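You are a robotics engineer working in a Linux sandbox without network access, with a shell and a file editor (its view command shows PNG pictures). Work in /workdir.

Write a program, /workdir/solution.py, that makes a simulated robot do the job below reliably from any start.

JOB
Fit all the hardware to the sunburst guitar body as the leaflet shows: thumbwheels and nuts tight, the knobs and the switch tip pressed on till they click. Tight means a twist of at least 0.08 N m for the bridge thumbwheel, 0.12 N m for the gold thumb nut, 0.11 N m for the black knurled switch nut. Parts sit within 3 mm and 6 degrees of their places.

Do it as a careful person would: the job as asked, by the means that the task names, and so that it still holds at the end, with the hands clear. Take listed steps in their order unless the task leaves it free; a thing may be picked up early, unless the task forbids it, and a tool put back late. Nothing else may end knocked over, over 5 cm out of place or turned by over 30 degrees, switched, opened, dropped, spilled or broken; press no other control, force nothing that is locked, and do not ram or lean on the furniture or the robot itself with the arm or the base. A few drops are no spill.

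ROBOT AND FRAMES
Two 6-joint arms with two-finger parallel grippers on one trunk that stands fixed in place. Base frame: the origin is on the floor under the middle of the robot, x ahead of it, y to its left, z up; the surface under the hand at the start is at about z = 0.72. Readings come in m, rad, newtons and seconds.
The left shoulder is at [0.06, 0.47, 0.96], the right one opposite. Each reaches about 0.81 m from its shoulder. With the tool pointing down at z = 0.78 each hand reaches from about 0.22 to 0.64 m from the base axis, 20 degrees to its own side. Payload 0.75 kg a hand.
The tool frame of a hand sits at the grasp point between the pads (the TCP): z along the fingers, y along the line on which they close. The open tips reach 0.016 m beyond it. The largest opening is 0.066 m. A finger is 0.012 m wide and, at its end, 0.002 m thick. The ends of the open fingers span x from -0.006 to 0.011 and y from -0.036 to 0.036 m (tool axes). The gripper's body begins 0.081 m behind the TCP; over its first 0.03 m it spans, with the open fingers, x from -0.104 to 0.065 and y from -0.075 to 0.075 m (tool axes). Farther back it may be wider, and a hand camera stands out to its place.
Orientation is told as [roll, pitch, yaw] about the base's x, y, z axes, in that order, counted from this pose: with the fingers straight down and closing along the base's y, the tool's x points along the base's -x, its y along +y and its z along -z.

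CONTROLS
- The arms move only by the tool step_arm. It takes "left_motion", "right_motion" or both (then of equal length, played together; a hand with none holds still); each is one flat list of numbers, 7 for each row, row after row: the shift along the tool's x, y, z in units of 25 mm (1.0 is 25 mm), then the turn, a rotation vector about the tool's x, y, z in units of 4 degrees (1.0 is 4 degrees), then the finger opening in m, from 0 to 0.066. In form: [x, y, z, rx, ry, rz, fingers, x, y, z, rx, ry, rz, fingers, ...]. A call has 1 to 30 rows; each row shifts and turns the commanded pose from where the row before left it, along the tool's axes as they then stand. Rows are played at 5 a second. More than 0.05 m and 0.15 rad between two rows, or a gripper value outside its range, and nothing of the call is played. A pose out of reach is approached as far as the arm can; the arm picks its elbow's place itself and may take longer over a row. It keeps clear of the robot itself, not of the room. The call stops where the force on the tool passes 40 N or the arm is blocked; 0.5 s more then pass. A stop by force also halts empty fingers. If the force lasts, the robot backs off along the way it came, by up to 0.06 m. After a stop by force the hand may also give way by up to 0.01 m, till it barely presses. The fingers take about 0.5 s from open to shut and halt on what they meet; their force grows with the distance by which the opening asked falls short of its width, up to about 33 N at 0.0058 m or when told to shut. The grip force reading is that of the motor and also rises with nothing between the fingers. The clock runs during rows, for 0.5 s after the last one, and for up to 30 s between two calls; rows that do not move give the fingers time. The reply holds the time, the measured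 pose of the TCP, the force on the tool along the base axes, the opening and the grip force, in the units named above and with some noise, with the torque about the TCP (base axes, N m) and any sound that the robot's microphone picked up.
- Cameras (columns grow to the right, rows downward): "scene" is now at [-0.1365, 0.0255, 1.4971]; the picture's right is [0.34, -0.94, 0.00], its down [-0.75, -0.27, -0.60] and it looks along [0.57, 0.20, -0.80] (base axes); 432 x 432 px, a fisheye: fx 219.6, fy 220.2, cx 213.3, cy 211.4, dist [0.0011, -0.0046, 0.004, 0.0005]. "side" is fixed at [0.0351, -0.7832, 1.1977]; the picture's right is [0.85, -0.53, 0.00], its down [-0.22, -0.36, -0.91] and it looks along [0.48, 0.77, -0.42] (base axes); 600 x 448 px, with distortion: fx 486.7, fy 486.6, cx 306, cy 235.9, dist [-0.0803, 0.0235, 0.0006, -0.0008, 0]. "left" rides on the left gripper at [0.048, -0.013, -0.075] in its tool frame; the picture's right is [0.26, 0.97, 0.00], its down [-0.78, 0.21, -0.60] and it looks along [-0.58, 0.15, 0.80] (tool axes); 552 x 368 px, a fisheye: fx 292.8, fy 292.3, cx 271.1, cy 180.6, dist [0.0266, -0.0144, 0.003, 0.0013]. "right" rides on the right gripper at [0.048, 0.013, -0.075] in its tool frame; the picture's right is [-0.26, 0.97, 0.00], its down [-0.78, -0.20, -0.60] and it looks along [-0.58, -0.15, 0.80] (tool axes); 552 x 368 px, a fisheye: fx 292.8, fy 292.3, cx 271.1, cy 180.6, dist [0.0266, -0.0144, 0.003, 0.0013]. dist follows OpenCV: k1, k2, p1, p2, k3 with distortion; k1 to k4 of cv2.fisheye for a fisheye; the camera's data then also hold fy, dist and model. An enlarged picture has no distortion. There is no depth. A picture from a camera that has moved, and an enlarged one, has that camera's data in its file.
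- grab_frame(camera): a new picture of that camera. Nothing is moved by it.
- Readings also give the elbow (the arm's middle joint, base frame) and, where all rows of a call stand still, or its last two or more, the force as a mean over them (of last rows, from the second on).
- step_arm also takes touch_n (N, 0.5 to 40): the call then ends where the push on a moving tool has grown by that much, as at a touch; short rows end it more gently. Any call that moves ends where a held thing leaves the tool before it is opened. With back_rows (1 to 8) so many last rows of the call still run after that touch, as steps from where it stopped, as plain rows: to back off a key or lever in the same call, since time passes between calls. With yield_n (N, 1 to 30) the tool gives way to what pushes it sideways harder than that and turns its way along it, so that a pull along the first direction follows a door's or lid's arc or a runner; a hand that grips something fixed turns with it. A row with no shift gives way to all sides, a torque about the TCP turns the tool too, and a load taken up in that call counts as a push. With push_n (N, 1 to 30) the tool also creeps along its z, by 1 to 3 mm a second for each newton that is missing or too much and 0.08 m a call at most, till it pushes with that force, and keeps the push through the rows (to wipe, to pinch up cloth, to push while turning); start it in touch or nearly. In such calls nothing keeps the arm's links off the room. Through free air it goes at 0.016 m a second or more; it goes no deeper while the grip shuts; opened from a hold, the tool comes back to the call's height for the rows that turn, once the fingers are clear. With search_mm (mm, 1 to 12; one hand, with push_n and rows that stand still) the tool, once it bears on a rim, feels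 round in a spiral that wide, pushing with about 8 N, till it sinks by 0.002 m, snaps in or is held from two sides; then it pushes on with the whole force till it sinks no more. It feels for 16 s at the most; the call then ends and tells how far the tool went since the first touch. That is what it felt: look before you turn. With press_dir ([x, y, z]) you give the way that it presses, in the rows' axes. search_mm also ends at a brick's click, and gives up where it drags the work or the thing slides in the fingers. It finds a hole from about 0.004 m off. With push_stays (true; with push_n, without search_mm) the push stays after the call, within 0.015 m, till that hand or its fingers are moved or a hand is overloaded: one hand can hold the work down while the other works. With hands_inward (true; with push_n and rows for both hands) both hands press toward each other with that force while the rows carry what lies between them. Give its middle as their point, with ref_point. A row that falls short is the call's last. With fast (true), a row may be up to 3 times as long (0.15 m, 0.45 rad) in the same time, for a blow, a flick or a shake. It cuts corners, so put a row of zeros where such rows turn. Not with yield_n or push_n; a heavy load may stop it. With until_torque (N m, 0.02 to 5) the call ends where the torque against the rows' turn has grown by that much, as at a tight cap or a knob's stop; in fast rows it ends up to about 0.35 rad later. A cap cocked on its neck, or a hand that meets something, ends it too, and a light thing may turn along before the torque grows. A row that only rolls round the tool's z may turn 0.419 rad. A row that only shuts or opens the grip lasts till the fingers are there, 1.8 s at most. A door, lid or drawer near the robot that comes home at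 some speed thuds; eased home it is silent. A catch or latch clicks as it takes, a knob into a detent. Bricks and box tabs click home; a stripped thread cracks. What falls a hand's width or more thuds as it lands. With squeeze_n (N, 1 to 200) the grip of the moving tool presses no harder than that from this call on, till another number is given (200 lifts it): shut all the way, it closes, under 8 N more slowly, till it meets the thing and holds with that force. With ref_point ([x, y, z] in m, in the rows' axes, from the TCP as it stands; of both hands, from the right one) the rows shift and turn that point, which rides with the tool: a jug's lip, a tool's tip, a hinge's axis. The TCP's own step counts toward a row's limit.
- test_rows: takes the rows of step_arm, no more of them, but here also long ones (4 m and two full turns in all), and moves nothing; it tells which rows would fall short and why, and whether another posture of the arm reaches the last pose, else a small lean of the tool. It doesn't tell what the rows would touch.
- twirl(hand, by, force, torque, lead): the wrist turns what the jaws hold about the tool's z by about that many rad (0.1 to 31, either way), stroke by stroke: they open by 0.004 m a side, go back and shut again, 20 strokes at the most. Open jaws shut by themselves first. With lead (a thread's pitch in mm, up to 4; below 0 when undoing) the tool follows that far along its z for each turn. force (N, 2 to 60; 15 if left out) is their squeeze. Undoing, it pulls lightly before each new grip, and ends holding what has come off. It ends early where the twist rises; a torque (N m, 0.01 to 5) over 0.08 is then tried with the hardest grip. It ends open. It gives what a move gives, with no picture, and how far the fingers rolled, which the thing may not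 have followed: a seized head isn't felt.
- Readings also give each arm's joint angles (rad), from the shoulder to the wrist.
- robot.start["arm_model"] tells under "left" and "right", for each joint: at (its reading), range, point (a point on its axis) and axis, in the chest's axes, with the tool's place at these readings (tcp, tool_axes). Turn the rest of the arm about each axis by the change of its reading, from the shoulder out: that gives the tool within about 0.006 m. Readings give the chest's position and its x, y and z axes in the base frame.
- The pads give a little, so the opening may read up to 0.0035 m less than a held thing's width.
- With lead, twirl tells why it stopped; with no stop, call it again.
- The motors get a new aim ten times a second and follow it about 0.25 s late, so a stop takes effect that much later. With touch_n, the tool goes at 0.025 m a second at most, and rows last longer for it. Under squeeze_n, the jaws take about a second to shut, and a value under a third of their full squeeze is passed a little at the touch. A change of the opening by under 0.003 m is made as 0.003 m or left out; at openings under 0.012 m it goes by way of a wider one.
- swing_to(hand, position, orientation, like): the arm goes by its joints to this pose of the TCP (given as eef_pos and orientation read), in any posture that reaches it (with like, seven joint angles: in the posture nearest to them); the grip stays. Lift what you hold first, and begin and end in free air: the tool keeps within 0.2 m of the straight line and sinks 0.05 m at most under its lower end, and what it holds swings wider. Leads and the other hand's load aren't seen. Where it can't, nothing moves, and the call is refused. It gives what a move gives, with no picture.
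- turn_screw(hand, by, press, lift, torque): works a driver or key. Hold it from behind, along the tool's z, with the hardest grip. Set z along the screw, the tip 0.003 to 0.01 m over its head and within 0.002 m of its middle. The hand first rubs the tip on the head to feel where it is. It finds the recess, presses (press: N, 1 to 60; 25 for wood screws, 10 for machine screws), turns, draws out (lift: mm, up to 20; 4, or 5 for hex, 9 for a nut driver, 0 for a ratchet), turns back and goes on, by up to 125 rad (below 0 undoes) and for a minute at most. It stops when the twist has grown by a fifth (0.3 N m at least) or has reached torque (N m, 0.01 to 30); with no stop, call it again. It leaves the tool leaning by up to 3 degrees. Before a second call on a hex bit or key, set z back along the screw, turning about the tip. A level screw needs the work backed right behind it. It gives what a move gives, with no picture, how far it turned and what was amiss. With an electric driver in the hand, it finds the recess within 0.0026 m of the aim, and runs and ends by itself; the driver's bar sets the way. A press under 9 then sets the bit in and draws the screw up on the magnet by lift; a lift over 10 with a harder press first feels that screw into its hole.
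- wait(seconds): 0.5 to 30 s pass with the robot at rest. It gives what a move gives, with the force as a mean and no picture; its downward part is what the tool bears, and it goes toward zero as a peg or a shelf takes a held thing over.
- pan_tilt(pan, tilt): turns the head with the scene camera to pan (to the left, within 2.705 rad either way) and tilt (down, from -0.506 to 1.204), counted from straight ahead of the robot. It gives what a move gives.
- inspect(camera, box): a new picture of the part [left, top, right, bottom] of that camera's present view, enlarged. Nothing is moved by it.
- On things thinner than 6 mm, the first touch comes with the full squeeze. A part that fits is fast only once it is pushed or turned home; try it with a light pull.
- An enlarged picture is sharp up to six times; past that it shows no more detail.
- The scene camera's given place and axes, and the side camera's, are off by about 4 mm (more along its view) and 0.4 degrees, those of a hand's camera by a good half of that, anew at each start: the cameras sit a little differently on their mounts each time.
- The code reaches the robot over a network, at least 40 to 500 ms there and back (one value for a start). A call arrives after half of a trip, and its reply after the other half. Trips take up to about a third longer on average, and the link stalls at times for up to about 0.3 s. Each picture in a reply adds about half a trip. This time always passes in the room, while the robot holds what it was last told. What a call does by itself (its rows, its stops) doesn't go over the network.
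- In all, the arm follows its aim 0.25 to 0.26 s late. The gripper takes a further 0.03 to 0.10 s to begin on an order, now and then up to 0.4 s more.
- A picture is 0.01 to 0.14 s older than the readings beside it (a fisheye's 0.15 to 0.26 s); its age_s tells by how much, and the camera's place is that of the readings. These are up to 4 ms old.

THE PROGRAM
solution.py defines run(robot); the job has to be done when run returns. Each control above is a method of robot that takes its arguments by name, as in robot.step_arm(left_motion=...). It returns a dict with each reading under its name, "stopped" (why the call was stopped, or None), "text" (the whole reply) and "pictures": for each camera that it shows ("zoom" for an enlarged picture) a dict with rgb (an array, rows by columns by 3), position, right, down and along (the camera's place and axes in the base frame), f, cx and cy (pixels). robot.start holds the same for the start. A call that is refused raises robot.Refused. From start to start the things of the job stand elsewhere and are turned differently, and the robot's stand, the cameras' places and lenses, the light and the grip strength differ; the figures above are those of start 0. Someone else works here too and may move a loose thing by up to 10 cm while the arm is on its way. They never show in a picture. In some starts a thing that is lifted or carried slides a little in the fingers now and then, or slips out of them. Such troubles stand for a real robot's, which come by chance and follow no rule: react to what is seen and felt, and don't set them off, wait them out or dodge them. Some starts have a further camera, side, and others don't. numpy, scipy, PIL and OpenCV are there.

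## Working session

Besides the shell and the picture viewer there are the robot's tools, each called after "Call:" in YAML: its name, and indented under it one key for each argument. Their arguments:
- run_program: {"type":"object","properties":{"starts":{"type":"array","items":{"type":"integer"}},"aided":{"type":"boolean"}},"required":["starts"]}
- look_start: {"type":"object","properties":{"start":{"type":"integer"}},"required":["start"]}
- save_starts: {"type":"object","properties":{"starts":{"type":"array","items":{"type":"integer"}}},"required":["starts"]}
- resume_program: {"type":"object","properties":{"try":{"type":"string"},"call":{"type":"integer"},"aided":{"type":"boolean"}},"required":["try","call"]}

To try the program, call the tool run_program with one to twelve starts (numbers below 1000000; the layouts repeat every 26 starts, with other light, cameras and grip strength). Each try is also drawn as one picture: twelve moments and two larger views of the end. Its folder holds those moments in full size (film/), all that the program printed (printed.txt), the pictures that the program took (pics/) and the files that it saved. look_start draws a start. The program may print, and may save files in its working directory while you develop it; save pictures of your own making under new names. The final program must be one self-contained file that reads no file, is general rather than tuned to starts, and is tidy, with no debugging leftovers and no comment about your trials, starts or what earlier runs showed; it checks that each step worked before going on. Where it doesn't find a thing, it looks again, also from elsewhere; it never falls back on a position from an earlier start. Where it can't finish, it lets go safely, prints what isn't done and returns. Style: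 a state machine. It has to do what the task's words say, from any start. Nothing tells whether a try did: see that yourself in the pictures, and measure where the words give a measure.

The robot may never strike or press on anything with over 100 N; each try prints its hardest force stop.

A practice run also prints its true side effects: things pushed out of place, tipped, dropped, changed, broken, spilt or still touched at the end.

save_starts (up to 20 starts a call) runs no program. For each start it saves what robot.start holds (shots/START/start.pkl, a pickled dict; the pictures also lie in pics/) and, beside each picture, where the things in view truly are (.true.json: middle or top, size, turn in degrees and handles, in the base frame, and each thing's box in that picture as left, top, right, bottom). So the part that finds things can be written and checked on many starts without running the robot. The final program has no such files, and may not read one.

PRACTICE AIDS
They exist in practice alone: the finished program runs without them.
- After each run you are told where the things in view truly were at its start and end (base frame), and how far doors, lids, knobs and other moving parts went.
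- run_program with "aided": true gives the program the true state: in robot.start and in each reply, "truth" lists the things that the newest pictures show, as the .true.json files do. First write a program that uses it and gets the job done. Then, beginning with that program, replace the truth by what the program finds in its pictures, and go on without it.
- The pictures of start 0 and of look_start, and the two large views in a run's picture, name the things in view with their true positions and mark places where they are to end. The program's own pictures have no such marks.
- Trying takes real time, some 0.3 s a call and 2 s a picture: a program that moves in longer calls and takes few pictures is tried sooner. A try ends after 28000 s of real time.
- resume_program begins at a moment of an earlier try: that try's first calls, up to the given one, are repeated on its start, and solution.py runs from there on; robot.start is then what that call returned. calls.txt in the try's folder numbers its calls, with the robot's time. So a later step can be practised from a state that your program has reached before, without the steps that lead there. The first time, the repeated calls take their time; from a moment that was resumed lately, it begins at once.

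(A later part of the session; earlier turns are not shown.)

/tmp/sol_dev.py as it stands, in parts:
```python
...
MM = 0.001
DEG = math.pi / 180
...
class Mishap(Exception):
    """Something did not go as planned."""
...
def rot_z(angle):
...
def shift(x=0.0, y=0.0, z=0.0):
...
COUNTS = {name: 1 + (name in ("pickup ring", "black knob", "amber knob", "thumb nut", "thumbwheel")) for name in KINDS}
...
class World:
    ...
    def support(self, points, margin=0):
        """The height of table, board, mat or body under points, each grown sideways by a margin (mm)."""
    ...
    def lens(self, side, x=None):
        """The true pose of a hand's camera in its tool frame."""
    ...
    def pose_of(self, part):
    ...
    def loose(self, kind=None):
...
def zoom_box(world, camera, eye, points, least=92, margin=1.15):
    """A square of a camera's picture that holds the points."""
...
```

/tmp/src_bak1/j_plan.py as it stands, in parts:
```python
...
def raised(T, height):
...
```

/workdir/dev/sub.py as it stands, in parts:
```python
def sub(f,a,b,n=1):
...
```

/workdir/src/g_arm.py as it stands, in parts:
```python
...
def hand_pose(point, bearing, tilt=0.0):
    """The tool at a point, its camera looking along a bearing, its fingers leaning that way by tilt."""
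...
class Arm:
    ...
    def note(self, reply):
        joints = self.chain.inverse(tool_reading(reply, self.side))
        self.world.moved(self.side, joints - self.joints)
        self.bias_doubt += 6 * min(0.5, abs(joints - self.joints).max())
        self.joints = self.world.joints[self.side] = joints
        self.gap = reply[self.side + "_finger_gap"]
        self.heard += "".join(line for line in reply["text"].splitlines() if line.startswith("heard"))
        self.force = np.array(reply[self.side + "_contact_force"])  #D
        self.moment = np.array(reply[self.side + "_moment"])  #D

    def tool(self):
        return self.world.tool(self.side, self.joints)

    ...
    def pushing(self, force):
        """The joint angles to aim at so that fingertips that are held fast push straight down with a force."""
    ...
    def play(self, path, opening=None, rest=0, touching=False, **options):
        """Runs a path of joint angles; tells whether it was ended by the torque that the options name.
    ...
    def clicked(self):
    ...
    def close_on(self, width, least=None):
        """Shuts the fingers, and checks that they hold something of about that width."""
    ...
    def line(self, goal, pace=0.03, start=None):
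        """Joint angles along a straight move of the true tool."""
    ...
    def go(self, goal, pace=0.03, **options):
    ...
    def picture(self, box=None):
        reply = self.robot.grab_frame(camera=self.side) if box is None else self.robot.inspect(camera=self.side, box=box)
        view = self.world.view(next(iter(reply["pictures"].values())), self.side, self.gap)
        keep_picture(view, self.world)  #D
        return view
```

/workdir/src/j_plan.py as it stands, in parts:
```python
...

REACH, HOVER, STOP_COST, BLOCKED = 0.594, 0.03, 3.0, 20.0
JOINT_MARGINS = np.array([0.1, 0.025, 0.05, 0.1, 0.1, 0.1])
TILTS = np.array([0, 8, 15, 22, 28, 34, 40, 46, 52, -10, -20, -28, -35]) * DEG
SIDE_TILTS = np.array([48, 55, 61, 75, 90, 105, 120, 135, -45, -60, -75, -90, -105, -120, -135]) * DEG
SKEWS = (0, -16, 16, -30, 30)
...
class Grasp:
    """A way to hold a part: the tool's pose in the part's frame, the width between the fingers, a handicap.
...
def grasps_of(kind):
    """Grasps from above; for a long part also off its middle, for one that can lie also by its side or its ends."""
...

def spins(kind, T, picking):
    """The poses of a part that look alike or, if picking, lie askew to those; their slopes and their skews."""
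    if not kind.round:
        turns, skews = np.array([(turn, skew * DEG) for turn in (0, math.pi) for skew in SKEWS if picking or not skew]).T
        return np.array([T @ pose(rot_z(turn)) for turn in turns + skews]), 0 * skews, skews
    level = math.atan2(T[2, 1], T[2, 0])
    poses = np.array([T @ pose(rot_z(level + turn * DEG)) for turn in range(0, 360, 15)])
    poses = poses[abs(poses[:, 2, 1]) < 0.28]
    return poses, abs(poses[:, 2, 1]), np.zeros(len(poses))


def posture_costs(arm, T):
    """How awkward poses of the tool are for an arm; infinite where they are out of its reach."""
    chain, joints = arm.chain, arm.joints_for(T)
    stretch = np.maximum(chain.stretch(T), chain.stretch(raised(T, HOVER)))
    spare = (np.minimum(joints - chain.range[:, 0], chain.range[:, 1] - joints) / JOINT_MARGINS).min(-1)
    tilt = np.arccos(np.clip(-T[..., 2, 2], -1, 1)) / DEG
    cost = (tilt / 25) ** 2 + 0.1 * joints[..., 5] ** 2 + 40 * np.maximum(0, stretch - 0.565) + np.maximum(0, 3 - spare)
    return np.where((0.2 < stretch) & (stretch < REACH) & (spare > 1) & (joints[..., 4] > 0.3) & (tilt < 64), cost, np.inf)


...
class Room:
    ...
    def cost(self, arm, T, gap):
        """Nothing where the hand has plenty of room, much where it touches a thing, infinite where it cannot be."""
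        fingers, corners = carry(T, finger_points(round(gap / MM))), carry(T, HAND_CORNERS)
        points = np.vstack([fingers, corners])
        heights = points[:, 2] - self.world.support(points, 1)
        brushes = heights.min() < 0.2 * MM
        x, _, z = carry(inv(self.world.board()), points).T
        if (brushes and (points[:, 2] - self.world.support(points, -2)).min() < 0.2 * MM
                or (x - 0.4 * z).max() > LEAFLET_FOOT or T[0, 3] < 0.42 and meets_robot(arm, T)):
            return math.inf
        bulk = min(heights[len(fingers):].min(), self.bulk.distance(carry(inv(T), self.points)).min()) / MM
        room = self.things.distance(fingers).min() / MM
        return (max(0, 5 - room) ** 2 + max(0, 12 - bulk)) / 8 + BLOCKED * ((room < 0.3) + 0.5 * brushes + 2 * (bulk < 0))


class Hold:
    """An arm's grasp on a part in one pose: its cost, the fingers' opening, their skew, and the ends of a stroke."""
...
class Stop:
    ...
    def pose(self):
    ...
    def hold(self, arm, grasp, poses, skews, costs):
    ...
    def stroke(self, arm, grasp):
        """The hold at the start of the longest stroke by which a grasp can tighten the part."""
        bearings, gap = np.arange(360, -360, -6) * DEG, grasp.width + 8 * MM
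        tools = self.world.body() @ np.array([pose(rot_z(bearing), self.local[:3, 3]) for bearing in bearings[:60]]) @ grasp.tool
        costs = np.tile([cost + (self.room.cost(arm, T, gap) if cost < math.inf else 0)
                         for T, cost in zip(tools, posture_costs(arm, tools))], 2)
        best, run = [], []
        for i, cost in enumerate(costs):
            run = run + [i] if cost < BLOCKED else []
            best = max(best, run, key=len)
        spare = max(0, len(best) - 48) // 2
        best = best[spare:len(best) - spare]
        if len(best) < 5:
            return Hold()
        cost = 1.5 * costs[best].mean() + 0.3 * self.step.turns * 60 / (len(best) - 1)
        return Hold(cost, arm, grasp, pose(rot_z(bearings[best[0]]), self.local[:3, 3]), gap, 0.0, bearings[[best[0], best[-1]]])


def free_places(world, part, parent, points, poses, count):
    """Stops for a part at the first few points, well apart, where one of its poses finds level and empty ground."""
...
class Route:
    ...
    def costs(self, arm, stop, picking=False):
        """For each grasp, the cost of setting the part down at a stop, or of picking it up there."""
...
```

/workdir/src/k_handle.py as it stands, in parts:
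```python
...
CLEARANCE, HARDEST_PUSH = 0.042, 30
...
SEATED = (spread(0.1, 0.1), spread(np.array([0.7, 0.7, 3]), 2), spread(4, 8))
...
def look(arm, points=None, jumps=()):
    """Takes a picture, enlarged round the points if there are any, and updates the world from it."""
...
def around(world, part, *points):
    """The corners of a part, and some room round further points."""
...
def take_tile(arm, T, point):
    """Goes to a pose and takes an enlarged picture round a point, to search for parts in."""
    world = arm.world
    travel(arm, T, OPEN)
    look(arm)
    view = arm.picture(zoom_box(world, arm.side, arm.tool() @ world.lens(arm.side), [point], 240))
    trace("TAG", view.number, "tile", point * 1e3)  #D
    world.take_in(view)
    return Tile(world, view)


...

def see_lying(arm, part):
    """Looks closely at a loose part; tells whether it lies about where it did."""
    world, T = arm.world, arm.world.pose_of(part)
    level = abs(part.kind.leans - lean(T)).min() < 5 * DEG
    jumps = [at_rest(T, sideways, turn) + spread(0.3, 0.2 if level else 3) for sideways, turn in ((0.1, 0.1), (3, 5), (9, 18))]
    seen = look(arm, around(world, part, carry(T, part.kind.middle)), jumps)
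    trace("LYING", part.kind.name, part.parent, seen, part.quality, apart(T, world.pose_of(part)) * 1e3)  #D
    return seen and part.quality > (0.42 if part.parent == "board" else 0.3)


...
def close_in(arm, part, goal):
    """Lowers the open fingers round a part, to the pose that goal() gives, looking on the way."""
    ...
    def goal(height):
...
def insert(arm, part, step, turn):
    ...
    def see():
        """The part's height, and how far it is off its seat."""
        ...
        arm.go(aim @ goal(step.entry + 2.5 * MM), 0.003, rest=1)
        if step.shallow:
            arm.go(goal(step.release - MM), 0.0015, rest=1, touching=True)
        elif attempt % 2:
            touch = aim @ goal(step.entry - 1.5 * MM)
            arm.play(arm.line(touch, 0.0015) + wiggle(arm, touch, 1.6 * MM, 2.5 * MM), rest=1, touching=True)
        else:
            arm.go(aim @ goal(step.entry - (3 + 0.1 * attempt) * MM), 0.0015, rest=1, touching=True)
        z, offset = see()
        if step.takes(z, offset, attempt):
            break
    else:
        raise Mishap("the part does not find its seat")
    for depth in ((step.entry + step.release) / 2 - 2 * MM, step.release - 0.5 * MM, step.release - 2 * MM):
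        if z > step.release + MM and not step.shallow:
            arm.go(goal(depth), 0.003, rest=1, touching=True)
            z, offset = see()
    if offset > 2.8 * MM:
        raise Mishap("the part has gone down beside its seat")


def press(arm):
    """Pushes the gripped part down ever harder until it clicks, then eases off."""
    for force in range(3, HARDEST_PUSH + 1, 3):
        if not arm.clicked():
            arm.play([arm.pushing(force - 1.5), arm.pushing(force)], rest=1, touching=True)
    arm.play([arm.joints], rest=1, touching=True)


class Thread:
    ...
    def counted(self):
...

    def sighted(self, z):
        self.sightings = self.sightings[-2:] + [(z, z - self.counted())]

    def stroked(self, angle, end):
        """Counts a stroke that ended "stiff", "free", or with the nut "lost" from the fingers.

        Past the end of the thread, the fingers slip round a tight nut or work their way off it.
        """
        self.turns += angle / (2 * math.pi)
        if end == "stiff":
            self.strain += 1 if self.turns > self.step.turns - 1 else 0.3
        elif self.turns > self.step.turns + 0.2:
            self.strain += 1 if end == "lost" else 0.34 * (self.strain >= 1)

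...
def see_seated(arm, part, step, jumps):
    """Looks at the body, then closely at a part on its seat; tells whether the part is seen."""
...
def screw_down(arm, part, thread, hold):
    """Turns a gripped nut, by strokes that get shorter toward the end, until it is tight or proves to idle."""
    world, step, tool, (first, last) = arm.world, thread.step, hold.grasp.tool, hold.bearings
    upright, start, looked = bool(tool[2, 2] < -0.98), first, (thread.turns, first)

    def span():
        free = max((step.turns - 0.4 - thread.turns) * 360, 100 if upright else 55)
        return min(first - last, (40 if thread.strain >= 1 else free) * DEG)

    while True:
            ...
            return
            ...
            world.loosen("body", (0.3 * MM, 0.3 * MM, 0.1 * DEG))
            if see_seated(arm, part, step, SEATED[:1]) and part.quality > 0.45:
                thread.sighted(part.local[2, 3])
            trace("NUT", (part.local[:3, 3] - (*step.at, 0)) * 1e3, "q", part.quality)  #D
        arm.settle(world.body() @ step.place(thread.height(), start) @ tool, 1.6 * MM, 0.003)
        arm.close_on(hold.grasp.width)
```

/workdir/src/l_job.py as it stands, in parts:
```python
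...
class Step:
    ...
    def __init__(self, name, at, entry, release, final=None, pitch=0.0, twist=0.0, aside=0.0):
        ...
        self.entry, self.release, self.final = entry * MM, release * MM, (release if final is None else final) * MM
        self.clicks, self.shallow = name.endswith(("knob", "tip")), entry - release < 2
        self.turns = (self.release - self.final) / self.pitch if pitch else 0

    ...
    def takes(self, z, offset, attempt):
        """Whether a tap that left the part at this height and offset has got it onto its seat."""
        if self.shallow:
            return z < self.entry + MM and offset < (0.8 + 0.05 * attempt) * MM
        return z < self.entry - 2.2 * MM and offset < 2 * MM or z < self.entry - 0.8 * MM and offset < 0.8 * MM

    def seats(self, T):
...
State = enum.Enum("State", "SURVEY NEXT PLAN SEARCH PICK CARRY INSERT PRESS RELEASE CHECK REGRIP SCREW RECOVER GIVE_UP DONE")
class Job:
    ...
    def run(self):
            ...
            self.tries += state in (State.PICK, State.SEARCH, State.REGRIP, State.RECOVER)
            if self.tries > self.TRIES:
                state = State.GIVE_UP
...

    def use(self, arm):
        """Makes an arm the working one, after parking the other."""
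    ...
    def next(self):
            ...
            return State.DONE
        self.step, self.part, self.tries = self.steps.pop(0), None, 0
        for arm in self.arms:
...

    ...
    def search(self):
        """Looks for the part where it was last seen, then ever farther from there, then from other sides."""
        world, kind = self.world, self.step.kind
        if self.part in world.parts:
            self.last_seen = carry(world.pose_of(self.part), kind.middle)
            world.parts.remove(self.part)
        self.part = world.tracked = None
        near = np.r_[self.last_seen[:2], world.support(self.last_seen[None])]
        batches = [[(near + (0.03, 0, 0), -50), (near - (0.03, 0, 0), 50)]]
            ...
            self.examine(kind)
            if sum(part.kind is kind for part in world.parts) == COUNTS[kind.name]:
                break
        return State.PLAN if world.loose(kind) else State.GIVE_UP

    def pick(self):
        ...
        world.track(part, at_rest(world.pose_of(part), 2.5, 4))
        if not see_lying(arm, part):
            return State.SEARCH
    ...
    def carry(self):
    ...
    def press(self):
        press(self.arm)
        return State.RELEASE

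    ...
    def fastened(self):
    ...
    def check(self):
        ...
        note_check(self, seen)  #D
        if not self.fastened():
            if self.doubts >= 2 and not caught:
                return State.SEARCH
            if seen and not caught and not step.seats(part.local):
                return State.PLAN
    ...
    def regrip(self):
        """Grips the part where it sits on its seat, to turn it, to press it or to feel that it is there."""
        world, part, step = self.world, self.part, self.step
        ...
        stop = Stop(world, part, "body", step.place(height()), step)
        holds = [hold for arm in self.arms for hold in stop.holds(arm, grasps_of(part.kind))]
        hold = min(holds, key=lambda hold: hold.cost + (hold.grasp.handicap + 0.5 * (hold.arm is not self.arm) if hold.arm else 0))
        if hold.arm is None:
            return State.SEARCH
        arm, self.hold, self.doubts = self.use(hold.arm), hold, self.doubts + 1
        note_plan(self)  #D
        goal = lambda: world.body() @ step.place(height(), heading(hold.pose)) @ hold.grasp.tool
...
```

```bash
cd /workdir && cp -r src /tmp/src_bak5 && python3 - <<'E'
exec(open('/workdir/dev/sub.py').read())
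P='src/j_plan.py'
sub(P,'REACH, HOVER, STOP_COST, BLOCKED = 0.594,','REACH, HOVER, STOP_COST, BLOCKED = 0.598,')
sub(P,'SIDE_TILTS = np.array([48, 55, 61, 75, 90, 105, 120, 135, -45, -60, -75, -90, -105, -120, -135]) * DEG',
      'SIDE_TILTS = np.r_[48, 55, 61, 75:150:7.5, -45:-150:-7.5] * DEG')
sub(P,'''def spins(kind, T, picking):''','''def pushers_of(kind):
    """Ways of resting the fingertips, a little apart and leaning sideways, astride the top of a part."""
    return [Grasp(hand_pose((-2.4 * MM * math.sin(tilt), 0, kind.height - (5 - 3.9 * math.cos(tilt)) * MM), 0, tilt)
                  @ pose(rot_z(side * math.pi / 2)) @ shift(-3.2 * MM, 0, -16 * MM), 0.0)
            for tilt in TILTS[:8] for side in (-1, 1)]


def spins(kind, T, picking):''')
sub(P,'''    cost = (tilt / 25) ** 2 + 0.1 * joints[..., 5] ** 2 + 40 * np.maximum(0, stretch - 0.565) + np.maximum(0, 3 - spare)
''','''    unsteady = 0.25 / (1 - (np.minimum(stretch, REACH) / (chain.upper + chain.fore)) ** 2)
    cost = (tilt / 25) ** 2 + 0.1 * joints[..., 5] ** 2 + np.maximum(0, unsteady - 1.25) + np.maximum(0, 3 - spare)
''')
sub(P,'''self.world.support(points, -2)).min() < 0.2 * MM''','''self.world.support(points, -2)).min() < -1.5 * MM''')
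sub(P,'''        """The hold at the start of the longest stroke by which a grasp can tighten the part."""''',
      '''        """The hold at the start of the best stroke by which a grasp can tighten the part: long, but not awkward."""''')
sub(P,'''        spare = max(0, len(best) - 48) // 2
        best = best[spare:len(best) - spare]
        if len(best) < 5:
            return Hold()
        cost = 1.5 * costs[best].mean() + 0.3 * self.step.turns * 60 / (len(best) - 1)
        return Hold(cost, arm, grasp, pose(rot_z(bearings[best[0]]), self.local[:3, 3]), gap, 0.0, bearings[[best[0], best[-1]]])
''','''        if len(best) < 5:
            return Hold()
        price = lambda run: 0.9 * costs[run].mean() + 0.6 * costs[run].max() + 0.3 * self.step.turns * 60 / (len(run) - 1)
        best = min((best[trim:len(best) - trim] for trim in range(max(0, len(best) - 48) // 2, (len(best) - 3) // 2)), key=price)
        first, last = bearings[best[0]], bearings[best[-1]]
        return Hold(price(best), arm, grasp, pose(rot_z(first), self.local[:3, 3]), gap, 0.0, (first, last))
''')
G='src/g_arm.py'
sub(G,'''        self.heard += "".join(line for line in reply["text"].splitlines() if line.startswith("heard"))
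''','''        self.listen(reply)
''')
sub(G,'''    def tool(self):
''','''    def listen(self, reply):
        self.heard += "".join(line for line in reply["text"].splitlines() if line.startswith("heard"))

    def tool(self):
''')
sub(G,'''        view = self.world.view(next(iter''','''        self.listen(reply)
        view = self.world.view(next(iter''')
K='src/k_handle.py'
sub(K,'''def see_lying(arm, part):
    """Looks closely at a loose part; tells whether it lies about where it did."""''','''def see_lying(arm, part, least):
    """Looks closely at a loose part; tells whether a match of at least some quality lies about where it did."""''')
sub(K,'''    return seen and part.quality > (0.42 if part.parent == "board" else 0.3)''','''    return seen and part.quality > least''')
sub(K,'''        z, offset = see()
        if step.takes(z, offset, attempt):
            break
    else:
        raise Mishap("the part does not find its seat")
    for depth in ((step.entry + step.release) / 2 - 2 * MM, step.release - 0.5 * MM, step.release - 2 * MM):
        if z > step.release + MM and not step.shallow:''','''        z, offset = see()
        if step.snug and offset < 1.7 * MM:
            press(arm, 9, step)
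            z, offset = see()
        if arm.clicked() or step.takes(z, offset, attempt):
            break
    else:
        raise Mishap("the part does not find its seat")
    for depth in ((step.entry + step.release) / 2 - 2 * MM, step.release - 0.5 * MM, step.release - 2 * MM):
        if z > step.release + MM and not (step.shallow or step.snug):''')
sub(K,'''def press(arm):
    """Pushes the gripped part down ever harder until it clicks, then eases off."""
    for force in range(3, HARDEST_PUSH + 1, 3):
        if not arm.clicked():
            arm.play([arm.pushing(force - 1.5), arm.pushing(force)], rest=1, touching=True)
''','''def press(arm, hardest, step):
    """Pushes a part down ever harder until it clicks or the fingers slide past it, then eases off."""
    lowest = arm.tool()[2, 3] - (step.release - step.final) - 6 * MM
    for force in range(3, hardest + 1, 3):
        if not arm.clicked() and arm.tool()[2, 3] > lowest:
            arm.play([arm.pushing(force - 1.5), arm.pushing(force)], rest=1, touching=True)
''')
sub(K,'''    def sighted(self, z):
''','''    def spun_to(self, z):
        """Takes note of a nut that has spun far down by itself."""
        if z < self.counted() - 3 * MM:
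            self.turns = (self.step.release - z - MM) / self.step.pitch

    def sighted(self, z):
''')
sub(K,'''            self.strain += 1 if end == "lost" else 0.34 * (self.strain >= 1)''','''            self.strain += 0.5 if end == "lost" else 0.2 * (self.strain >= 1)''')
J='src/l_job.py'
sub(J,'''        self.clicks, self.shallow = name.endswith(("knob", "tip")), entry - release < 2
''','''        self.clicks, self.snug, self.shallow = name.endswith(("knob", "tip")), name.endswith("tip"), entry - release < 2
''')
sub(J,'''            return z < self.entry + MM and offset < (0.8 + 0.05 * attempt) * MM
        return z < self.entry - 2.2 * MM and offset < 2 * MM or z < self.entry - 0.8 * MM and offset < 0.8 * MM
''','''            return z < self.entry + MM and offset < 0.8 * MM + 0.05 * attempt * MM + np.clip(self.entry - z, 0, MM)
        return offset < 2 * MM and self.entry - z > 0.8 * MM + 1.2 * max(0, offset - 0.8 * MM)
''')
sub(J,'''            if self.tries > self.TRIES:''','''            if self.tries > self.TRIES + (3 * self.thread.turns if self.thread else 0):''')
sub(J,'''        self.step, self.part, self.tries = self.steps.pop(0), None, 0''','''        self.step, self.part, self.thread, self.tries = self.steps.pop(0), None, None, 0''')
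sub(J,'''        world, kind = self.world, self.step.kind
        if self.part in world.parts:
            self.last_seen = carry(world.pose_of(self.part), kind.middle)
            world.parts.remove(self.part)
        self.part = world.tracked = None
''','''        world, kind, part = self.world, self.step.kind, self.part
        if part in world.parts:
            self.last_seen = carry(world.pose_of(part), kind.middle)
            world.parts.remove(part)
        self.part = world.tracked = None
''')
sub(J,'''            if sum(part.kind is kind for part in world.parts) == COUNTS[kind.name]:
                break
        return State.PLAN if world.loose(kind) else State.GIVE_UP
''','''            if sum(other.kind is kind for other in world.parts) == COUNTS[kind.name]:
                return State.PLAN
        if part and part.parent == "body" and self.thread and self.step.offset(part.local) < 6 * MM:
            world.parts.append(part)
            self.part, self.doubts = part, 2
            return State.REGRIP
        return State.PLAN if world.loose(kind) else State.GIVE_UP
''')
sub(J,'''        if not see_lying(arm, part):''','''        if not see_lying(arm, part, max(0.25, (0.46 if part.parent == "board" else 0.34) - 0.04 * self.tries)):''')
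sub(J,'''        press(self.arm)
''','''        press(self.arm, 12 if self.step.snug and self.arm.load else HARDEST_PUSH, self.step)
''')
sub(J,'''        if not self.fastened():
            if self.doubts >= 2 and not caught:
                return State.SEARCH
''','''        if seen and step.pitch and part.quality > 0.6 and step.offset(part.local) < MM:
            self.thread.spun_to(part.local[2, 3])
        if not self.fastened():
            if self.doubts >= (4 if seen else 2) and not caught:
                return State.SEARCH
''')
sub(J,'''        """Grips the part where it sits on its seat, to turn it, to press it or to feel that it is there."""''',
      '''        """Goes back to the part on its seat: to press on its top, or to grip and turn it or feel that it is there."""''')
sub(J,'''        holds = [hold for arm in self.arms for hold in stop.holds(arm, grasps_of(part.kind))]
''','''        grasps = (pushers_of if step.clicks else grasps_of)(part.kind)
        holds = [hold for arm in self.arms for hold in stop.holds(arm, grasps)]
''')
sub(J,'''        arm, self.hold, self.doubts = self.use(hold.arm), hold, self.doubts + 1
''','''        arm, self.hold = self.use(hold.arm), hold
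''')
sub(J,'''        look(arm)
        close_in(arm, part, goal)
        arm.close_on(hold.grasp.width)
        self.doubts, self.felt = 0, True
        return State.SCREW if step.pitch else State.PRESS if step.clicks else State.RELEASE
''','''        see_seated(arm, part, step, SEATED[:1])
        close_in(arm, part, lambda: raised(goal(), 4 * MM * step.clicks))
        self.doubts += 1
        if step.clicks:
            arm.go(raised(goal(), -2.5 * MM), 0.002, rest=1, touching=True)
            note_picture(arm, part)  #D
            return State.PRESS
        arm.close_on(hold.grasp.width)
        self.doubts, self.felt = 0, True
        return State.SCREW if step.pitch else State.RELEASE
''')
open('/workdir/src/y_debug.py','a').write('''def note_picture(arm, part):
    if SHOTS: arm.picture(zoom_box(arm.world, arm.side, arm.tool() @ arm.world.lens(arm.side), around(arm.world, part), 110, 1.25))
SHOTS = False
''')
E
cat dev/hooks.py; time python3 dev/plan.py 2>&1 | cut -c1-460
```

```text
_carry = Job.carry
def _dev_carry(self):
    arm, name, n = self.arm, self.part.kind.name, experiment()
    if name in FLAT.get(n, []):
        FLAT[n].remove(name); see_held(arm, self.part); trace("DEV put aside"); self.put_aside(); return State.PLAN
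    todo = DROP.get(n, {})
    if name in todo:
        share = todo.pop(name); world = self.world; here = arm.tool()
        goal = here.copy(); goal[:2, 3] += share * (world.body()[:2, 3] - (0.06, 0) - here[:2, 3]); goal[2, 3] = world.body()[2, 3] + 0.06
        up = here.copy(); up[2, 3] = goal[2, 3]
        arm.play(arm.line(up) + arm.line(goal, start=up)); load = arm.load
        arm.let_go(arm.gap + 6 * MM); arm.play([], 0.0, rest=2, touching=True); arm.load = load
        trace("DEV dropped at", (inv(world.board()) @ world.pose_of(self.part))[:3, 3] * 1e3); raise Mishap("dev drop")
    return _carry(self)
Job.carry = _dev_carry
017_start1 [0.478 0.08 ] 11s thumbwh:R8(6)>L8(2)/282 thumbwh:R8(6)>L8(3)/222 tailpie:R8(4)>L8(1) bridge:R22s(10)>L8(0) thumb n:R8(7)>L8(3)/282 thumb n:R8(7)>L8(4)/282 black p:L0(0) copper :L8(1) cream p:L20(4) pickup :L0(0) pickup :L20(4) coil co:L10(2) amber k:R8(4)>L8(1) amber k:R28(5)>L8(0) black k:R8(4)>L8(1) black k:R8(4)>L8(1) jack:R8(4)>L8(1) washer:R34(8) switch :R40(18)/72 switch :R45(12)
017_start0 [0.478 0.026] 14s thumbwh:R8(6)>L8(3)/288 thumbwh:R8(7)>L15(4)/144 tailpie:R8(5)>L8(1) bridge:R8(5)>L8(1) thumb n:R15(7)>L8(3)/282 thumb n:R8(8)>L0(4)/282 black p:L15(1) copper :L20(4) cream p:L15(8)>R22(4) pickup :L8(2) pickup :L15(9)>R22(5) coil co:L20(4) amber k:R22(4) amber k:R35(6)>L8(0) black k:R22(4) black k:R8(4)>L8(1) jack:R15(4)>L8(0) washer:R28(5) switch :R28(13)/90 switch :R45(11)
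017_start10 [0.422 0.075] 13s thumbwh:R8(5)>L0(2)/288 thumbwh:R8(5)>L0(2)/288 tailpie:R8(3)>L0(0) bridge:R8(4)>L0(0) thumb n:R0(6)>L0(3)/282 thumb n:R10(7)>L0(3)/282 black p:L0(0) copper :L0(0) cream p:L8(1) pickup :L0(0) pickup :L8(1) coil co:L20(3) amber k:R8(3)>L0(0) amber knob:missing black k:R8(3)>L0(0) black k:R8(3)>L0(0) jack:R8(3)>L0(0) washer:R22(4) switch :R28(12)/90 switch :R45(11)
017_start12 [ 0.522 -0.028] 22s thumbwh:R10(9)>L15(5)/132 thumbwh:R8(12)>L28(8)/90 tailpie:R15(8)>L15(2) bridge:R22(9)>L22(4) thumb n:R22(9)>L0(3)/282 thumb n:R8(13)>L22(10)/114 black p:L28(8) copper :L15(12)>R28(7) cream p:L22(9)>R22(4) pickup :L28(8) pickup :L28(10)>R22(4) coil co:L28(14)>R28(7) amber k:R22(4) amber knob:missing black k:R22(3) black k:R46(10) jack:R40(10)>L15(2) washer:R28(5) switch :R34(13)/90 switch :R48(11)
017_start13 [ 0.473 -0.023] 18s thumbwh:R8(6)>L8(3)/210 thumbwh:R10(9)>L15(5)/120 tailpie:R0(4)>L8(1) bridge:R8(5)>L15(1) thumb n:R8(7)>L8(4)/282 thumb n:R8(9)>L8(6)/186 black p:L20(4) copper :L8(8)>R22(4) cream p:L15(6)>R15(1) pickup :L20(4) pickup :L15(6)>R8(2) coil co:L8(9)>R22(4) amber k:R15(2) amber k:R28(5) black k:R15(2) black k:R8(4)>L8(1) jack:R40(9)>L15(1) washer:R15(3) switch :R22(9)/108 switch :R45(12)
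017_start3 [0.52 0.13] 8s thumbwh:R22(8)>L8(2)/282 thumbwh:R15(7)>L8(3)/198 tailpie:R22(6)>L8(1) bridge:R22(7)>L8(1) thumb n:R15(8)>L15(4)/282 thumb n:R8(8)>L8(4)/282 black p:L8(0) copper coil:missing cream p:L20(3) pickup :L8(1) pickup :L15(3) coil co:L8(1) amber k:R15(5)>L8(1) amber k:R15(5)>L8(1) black k:R15(5)>L8(1) black k:R15(5)>L8(1) jack:R15(5)>L15(1) washer:R8(12)>L40(9) switch :R8(23)>L40(20)/66 switch :R55(16)
017_start2 [ 0.42  -0.077] 22s thumbwh:R15(5)/126 thumbwh:R0(8)>L15(5)/108 tailpie:R0(5)>L15(2) bridge:R0(5)>L15(2) thumb n:R0(6)>L0(3)/282 thumb n:R0(8)>L0(5)/282 black p:L28(6) copper :L0(4)>R0(1) cream p:L22(5)>R0(0) pickup :L28(6) pickup :L22(6)>R0(0) coil co:L15(4)>R0(0) amber k:R20(2) amber k:R8(1) black k:R0(0) black k:R15(2) jack:R22(4) washer:R0(0) switch :R0(3)/282 switch :R45(11)
017_start6 [0.524 0.076] 10s thumbwh:R15(7)>L15(3)/222 thumbwh:R15(8)>L15(5)/132 tailpie:R15(7)>L15(2) bridge:R22(7)>L15(2) thumb n:R15(8)>L15(4)/288 thumb n:R15(10)>L15(6)/174 black p:L15(1) copper :L20(4) cream p:L28(7) pickup :L15(2) pickup :L28(7) coil co:L22(4) amber k:R8(6)>L15(2) amber k:R15(5)>L15(1) black k:R15(6)>L15(1) black knob:missing jack:R15(5)>L15(1) washer:R46(12) switch :R46(24)/54 switch :R45(13)
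017_start4 [ 0.574 -0.069] 26s thumbwh:R22(14)>L28(9)/78 thumbwh:R28(23)>L46(17)/54 tailpie:R15(14)>L28(7) bridge:R15(17)>L40(12) thumb n:R22(14)>L22(9)/114 thumb n:R22(23)>L40(18)/78 black p:L40(24)>R40(13) copper :L34(16)>R28(8) cream pickup:missing pickup :L34i(24)>R40(14) pickup :L40s(17)>R22(5) coil co:L35(18)>R28(10) amber k:R22(3) amber k:R34(6) black k:R15(3) black k:R48(11) jack:R15(11)>L34(7) washer:R34(7) switch :R40(17)/78 switch :R45(12)
017_start7 [ 0.427 -0.03 ] 17s thumbwh:R0(5)>L8(2)/282 thumbwh:R10(7)>L8(3)/162 tailpie:R0(4)>L8(0) bridge:R0(4)>L8(0) thumb n:R10(7)>L8(3)/282 thumb n:R0(7)>L0(4)/282 black p:L15(2) copper :L8(5)>R8(2) cream p:L8(4)>R0(0) pickup :L15(2) pickup :L15(5)>R0(0) coil co:L20(6)>R8(1) amber k:R8(1) amber knob:missing black k:R8(1) black k:R22(4) jack:R0(4)>L8(0) washer:R8(1) switch :R0(5)/282 switch :R61(13)>bR8(1)
017_start8 [ 0.529 -0.027] 18s thumbwh:R10(9)>L15(5)/132 thumbwh:R15(13)>L28(9)/84 tailpie:R20s(12)>L22(5) bridge:R15(8)>L22(4) thumb n:R22(9)>L0(4)/282 thumb n:R8(14)>L22(10)/102 black p:L28(8) copper :L20(13)>R28(8) cream p:L28(10)>R22(4) pickup :L28(9) pickup :L28(11)>R22(4) coil co:L28(15)>R28(8) amber k:R22(3) amber k:R8(6)>L15(2) black k:R22(3) black k:R8(6)>L15(2) jack:R15(6)>L22(3) washer:R28(5) switch :R34(14)/90 switch :R45(11)
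017_start9 [ 0.572 -0.022] 18s thumbwh:R22(12)>L22(7)/102 thumbwh:R28(19)>L34(12)/72 tailpie:R28(14)>L28(6) bridge:R28(14)>L28(7) thumb n:R22(13)>L22(8)/144 thumb n:R15(18)>L34(14)/96 black p:L40(13) copper coil:missing cream p:L34s(20)>R28(8) pickup :L34(14) pickup :L28i(17)>R28(7) coil co:L34(23)>R40(14) amber k:R28(5) amber k:R28(8)>L8(0) black k:R28(5) black k:R15(8)>L22(3) jack:R22(9)>L22(4) washer:R40(10) switch :R40(21)/54 switch :R90i(16)>bR48(11)
real	1m43.880s
user	3m16.275s
sys	0m0.109s
```

```bash
cd /workdir && ls src dev && wc -l src/*.py && cat dev/go.sh && cat src/y_debug.py && ls dev/hooks.py && cat dev/hooks.py
```

```text
dev:
ba0.py
base0.py
build.py
cam.py
det.py
dete.py
exp.py
exp2.py
exp3.py
go.sh
hits.py
hooks.py
j1.py
j2.py
j3.py
j4.py
kfit.py
kin.py
lag.py
lg.sh
lib.py
mk.sh
mont.py
mstat.py
plan.py
sel.pkl
shapefit.py
sub.py
sum.py
v.py
v0.py

src:
a_head.py
b_geometry.py
c_shape.py
d_models.py
e_vision.py
f_world.py
g_arm.py
h_find.py
i_survey.py
j_plan.py
k_handle.py
l_job.py
y_debug.py
    16 src/a_head.py
   134 src/b_geometry.py
   194 src/c_shape.py
   297 src/d_models.py
   266 src/e_vision.py
   268 src/f_world.py
   175 src/g_arm.py
   236 src/h_find.py
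    71 src/i_survey.py
   275 src/j_plan.py
   286 src/k_handle.py
   340 src/l_job.py
    86 src/y_debug.py
  2644 total
#!/bin/bash
# go.sh 'DEV dict' [extra code file]
cd /workdir; echo "DEV = $1" > /tmp/devx.py; [ -n "$2" ] && cat $2 >> /tmp/devx.py; python3 dev/build.py /tmp/devx.py; python3 -m pyflakes solution.py 2>/dev/null | head
import pickle, time, os
np.set_printoptions(precision=1, suppress=True, linewidth=220)
_log = [None]
def _fmt(v):
    if isinstance(v, (float, np.floating)): return "%.3g" % v if abs(v) < 100 else "%.0f" % v
    if isinstance(v, (list, tuple)): return "(" + " ".join(_fmt(u) for u in v) + ")"
    return str(v)
def trace(*a):
    if _log[0] is None: _log[0] = open("log.txt", "a", buffering=1)
    print(*[_fmt(v) for v in a], file=_log[0])
_KNOWN = ("clock", "left_", "right_", "chest", "head pan")
def extra(reply):
    return " | ".join(l for l in reply["text"].split("\n") if l.strip() and not l.startswith(_KNOWN) and "joints allow" not in l and not l.startswith(("stops so far", "stopped")))
_count = [0]
def keep_picture(view, world, tag=""):
    _count[0] += 1; view.number = _count[0]
    trace("picture", view.number, view.camera, float(view.focus[0]), tag)
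    os.makedirs("v", exist_ok=True)
    d = {k: v for k, v in view.__dict__.items() if k not in ("smooth", "maps", "rgb")}
    d["png"] = cv2.imencode(".png", view.rgb, [cv2.IMWRITE_PNG_COMPRESSION, 1])[1]
    d["all_joints"] = dict(world.joints); d["tracked"] = world.parts.index(world.tracked) if world.tracked in world.parts else None
    parts = [{k: (v.name if k == "kind" else v) for k, v in p.__dict__.items() if k != "find"} for p in world.parts]
    pickle.dump((d, world.x, world.cov, world.mount, None, parts, tag), open("v/%04d.pkl" % view.number, "wb"))
def overlay(sights, x, scale=1):
    im = np.ascontiguousarray(sights[0].view.rgb.copy())
    im = (255 * (im / 255.) ** .75).astype(np.uint8)
    if scale != 1: im = cv2.resize(im, None, fx=scale, fy=scale, interpolation=cv2.INTER_CUBIC)
    for s in sights:
        uv = s.edges(s.place(x))[1]
        for u in (uv + .5) * scale - .5: cv2.circle(im, tuple(int(round(c * 8)) for c in u), 6, (0, 255, 0), -1, cv2.LINE_AA, 3)
    return im
def show(sights, x, tag=""):
    if not sights: return
    im = overlay(sights, x); n = getattr(sights[0].view, "number", 0)
    cv2.putText(im, "%d %s %s" % (n, tag, " ".join("%.2f" % s.match for s in sights)), (3, 14), 0, .5, (0, 255, 255), 1)
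    os.makedirs("o", exist_ok=True); cv2.imwrite("o/%04d_%s.jpg" % (n, tag.replace(" ", "_")), im[..., ::-1], [cv2.IMWRITE_JPEG_QUALITY, 88])
def note_update(world, sights, doubt, x):
    s = sights[0]; a, b = s.place(world.x), s.place(x); c = inv(a)[:3, :3]
    p = getattr(s, "pivot", a[:3, 3]); moved = carry(b @ inv(a), p) - p
    names = {id(world.body_shape): "body", id(world.board_shape): "board", id(world.fittings): "fit", id(world.hardware): "hw"}
    trace("  update", getattr(s.view, "number", 0), "doubt", doubt, " ".join("%s %.2f/%d" % (names.get(id(t.shape), "part"), t.match, t.length) for t in sights), "by", c @ moved * 1e3, rotvec(inv(a) @ b) / DEG)
def experiment():
    return int(os.getcwd().rsplit("start", 1)[1])
def note_play(arm, reply, path, touching, options):
    n = len(path)
    if time.time() - _t0 > CAP: raise TimeUp()
    trace(arm.side[0].upper(), "t", reply["clock"], "rows", n, "touch" if touching else "miss", apart(arm.world.tool(arm.side, path[-1]), arm.tool()) * 1e3 if n else "", "F", arm.force, "Mz %.2f" % arm.moment[2], "gap", arm.gap * 1e3, "grip", reply[arm.side + "_grip_force"], (reply["stopped"] or "")[:150], options or "", extra(reply))
import traceback
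GROUPS = {"A": ("thumbwheel", "bridge"), "B": ("tailpiece", "thumb nut"), "C": ("black pickup", "copper coil", "cream pickup", "pickup ring", "coil cover"),
          "D": ("amber knob", "black knob", "jack"), "E": ("washer", "switch nut", "switch tip")}
def dev_steps(steps):
    want = DEV.get(experiment())
    if want is None: return steps
    if isinstance(want, str): return [s for s in steps if any(s.kind.name in GROUPS[g] for g in want)]
    return [steps[i] for i in want]
def dev_go_on(job):
    job.tries = 0
    if job.part and job.part.parent in SIDES: job.world.parts.remove(job.part)
    return job.step is not None
_t0 = time.time()
def note_state(job, state):
    trace("STATE", state.name, job.step.kind.name if job.step else "", "tries", job.tries, "real", time.time() - _t0, "cpu", time.process_time(), "pic", _count[0])
def note_mishap(job, state, mishap):
    trace("MISHAP", state.name, mishap)
    if not isinstance(mishap, Mishap): traceback.print_exc(); trace(traceback.format_exc())
def note_status(world, part):
    T = inv(world.body()) @ world.pose_of(part); at = min((s.at for s in STEPS if s.kind is part.kind), key=lambda a: np.linalg.norm(a - T[:2, 3]))
    trace("STATUS xyz", (T[:3, 3] - (*at, 0)) * 1e3, "axis", T[:2, 2] / DEG, "yaw", wrap(heading(T), math.pi) / DEG, "q", part.quality)
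def note_stock(world):
    trace("STOCK", len(world.parts), "; ".join("%s %s %s %d q%.2f" % (p.kind.name, p.parent[:3], np.round(p.local[:3, 3] * 1e3).astype(int), lean(p.local) / DEG, p.find.quality) for p in world.loose() if p.find.quality < 0.62 or lean(p.local) > 0.1 or p.parent == "body"))
def note_plan(job):
    h = job.hold
    if not h: return trace("PLAN none", job.part.local[:3, 3] * 1e3)
    trace("PLAN", job.part.kind.name, h.arm.side, "from", job.part.parent, job.part.local[:3, 3] * 1e3, "lean", lean(job.part.local) / DEG, "cost", h.cost, getattr(job.route, "cost", 0), "tilt", math.acos(-h.grasp.tool[2, 2]) / DEG, "exact", h.grasp.exact, "skew", h.skew / DEG, "gap", h.gap * 1e3, "arc", 0 if h.bearings is None else (h.bearings[0] - h.bearings[1]) / DEG)
def note_check(job, seen):
    T = job.part.local
    trace("CHECK", job.step.kind.name, "seen", seen, "q", job.part.quality, "xyz", (T[:3, 3] - (*job.step.at, 0)) * 1e3, "axis", T[:2, 2] / DEG, "yaw", wrap(heading(T), math.pi) / DEG, "fastened", job.fastened())
DEV = {}
CAP = 1e9
class TimeUp(BaseException): pass
def run(robot):
    try: Job(robot).run()
    except TimeUp: print("time up")
def note_picture(arm, part):
    if SHOTS: arm.picture(zoom_box(arm.world, arm.side, arm.tool() @ arm.world.lens(arm.side), around(arm.world, part), 110, 1.25))
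SHOTS = False
dev/hooks.py
_carry = Job.carry
def _dev_carry(self):
    arm, name, n = self.arm, self.part.kind.name, experiment()
    if name in FLAT.get(n, []):
        FLAT[n].remove(name); see_held(arm, self.part); trace("DEV put aside"); self.put_aside(); return State.PLAN
    todo = DROP.get(n, {})
    if name in todo:
        share = todo.pop(name); world = self.world; here = arm.tool()
        goal = here.copy(); goal[:2, 3] += share * (world.body()[:2, 3] - (0.06, 0) - here[:2, 3]); goal[2, 3] = world.body()[2, 3] + 0.06
        up = here.copy(); up[2, 3] = goal[2, 3]
        arm.play(arm.line(up) + arm.line(goal, start=up)); load = arm.load
        arm.let_go(arm.gap + 6 * MM); arm.play([], 0.0, rest=2, touching=True); arm.load = load
        trace("DEV dropped at", (inv(world.board()) @ world.pose_of(self.part))[:3, 3] * 1e3); raise Mishap("dev drop")
    return _carry(self)
Job.carry = _dev_carry
```

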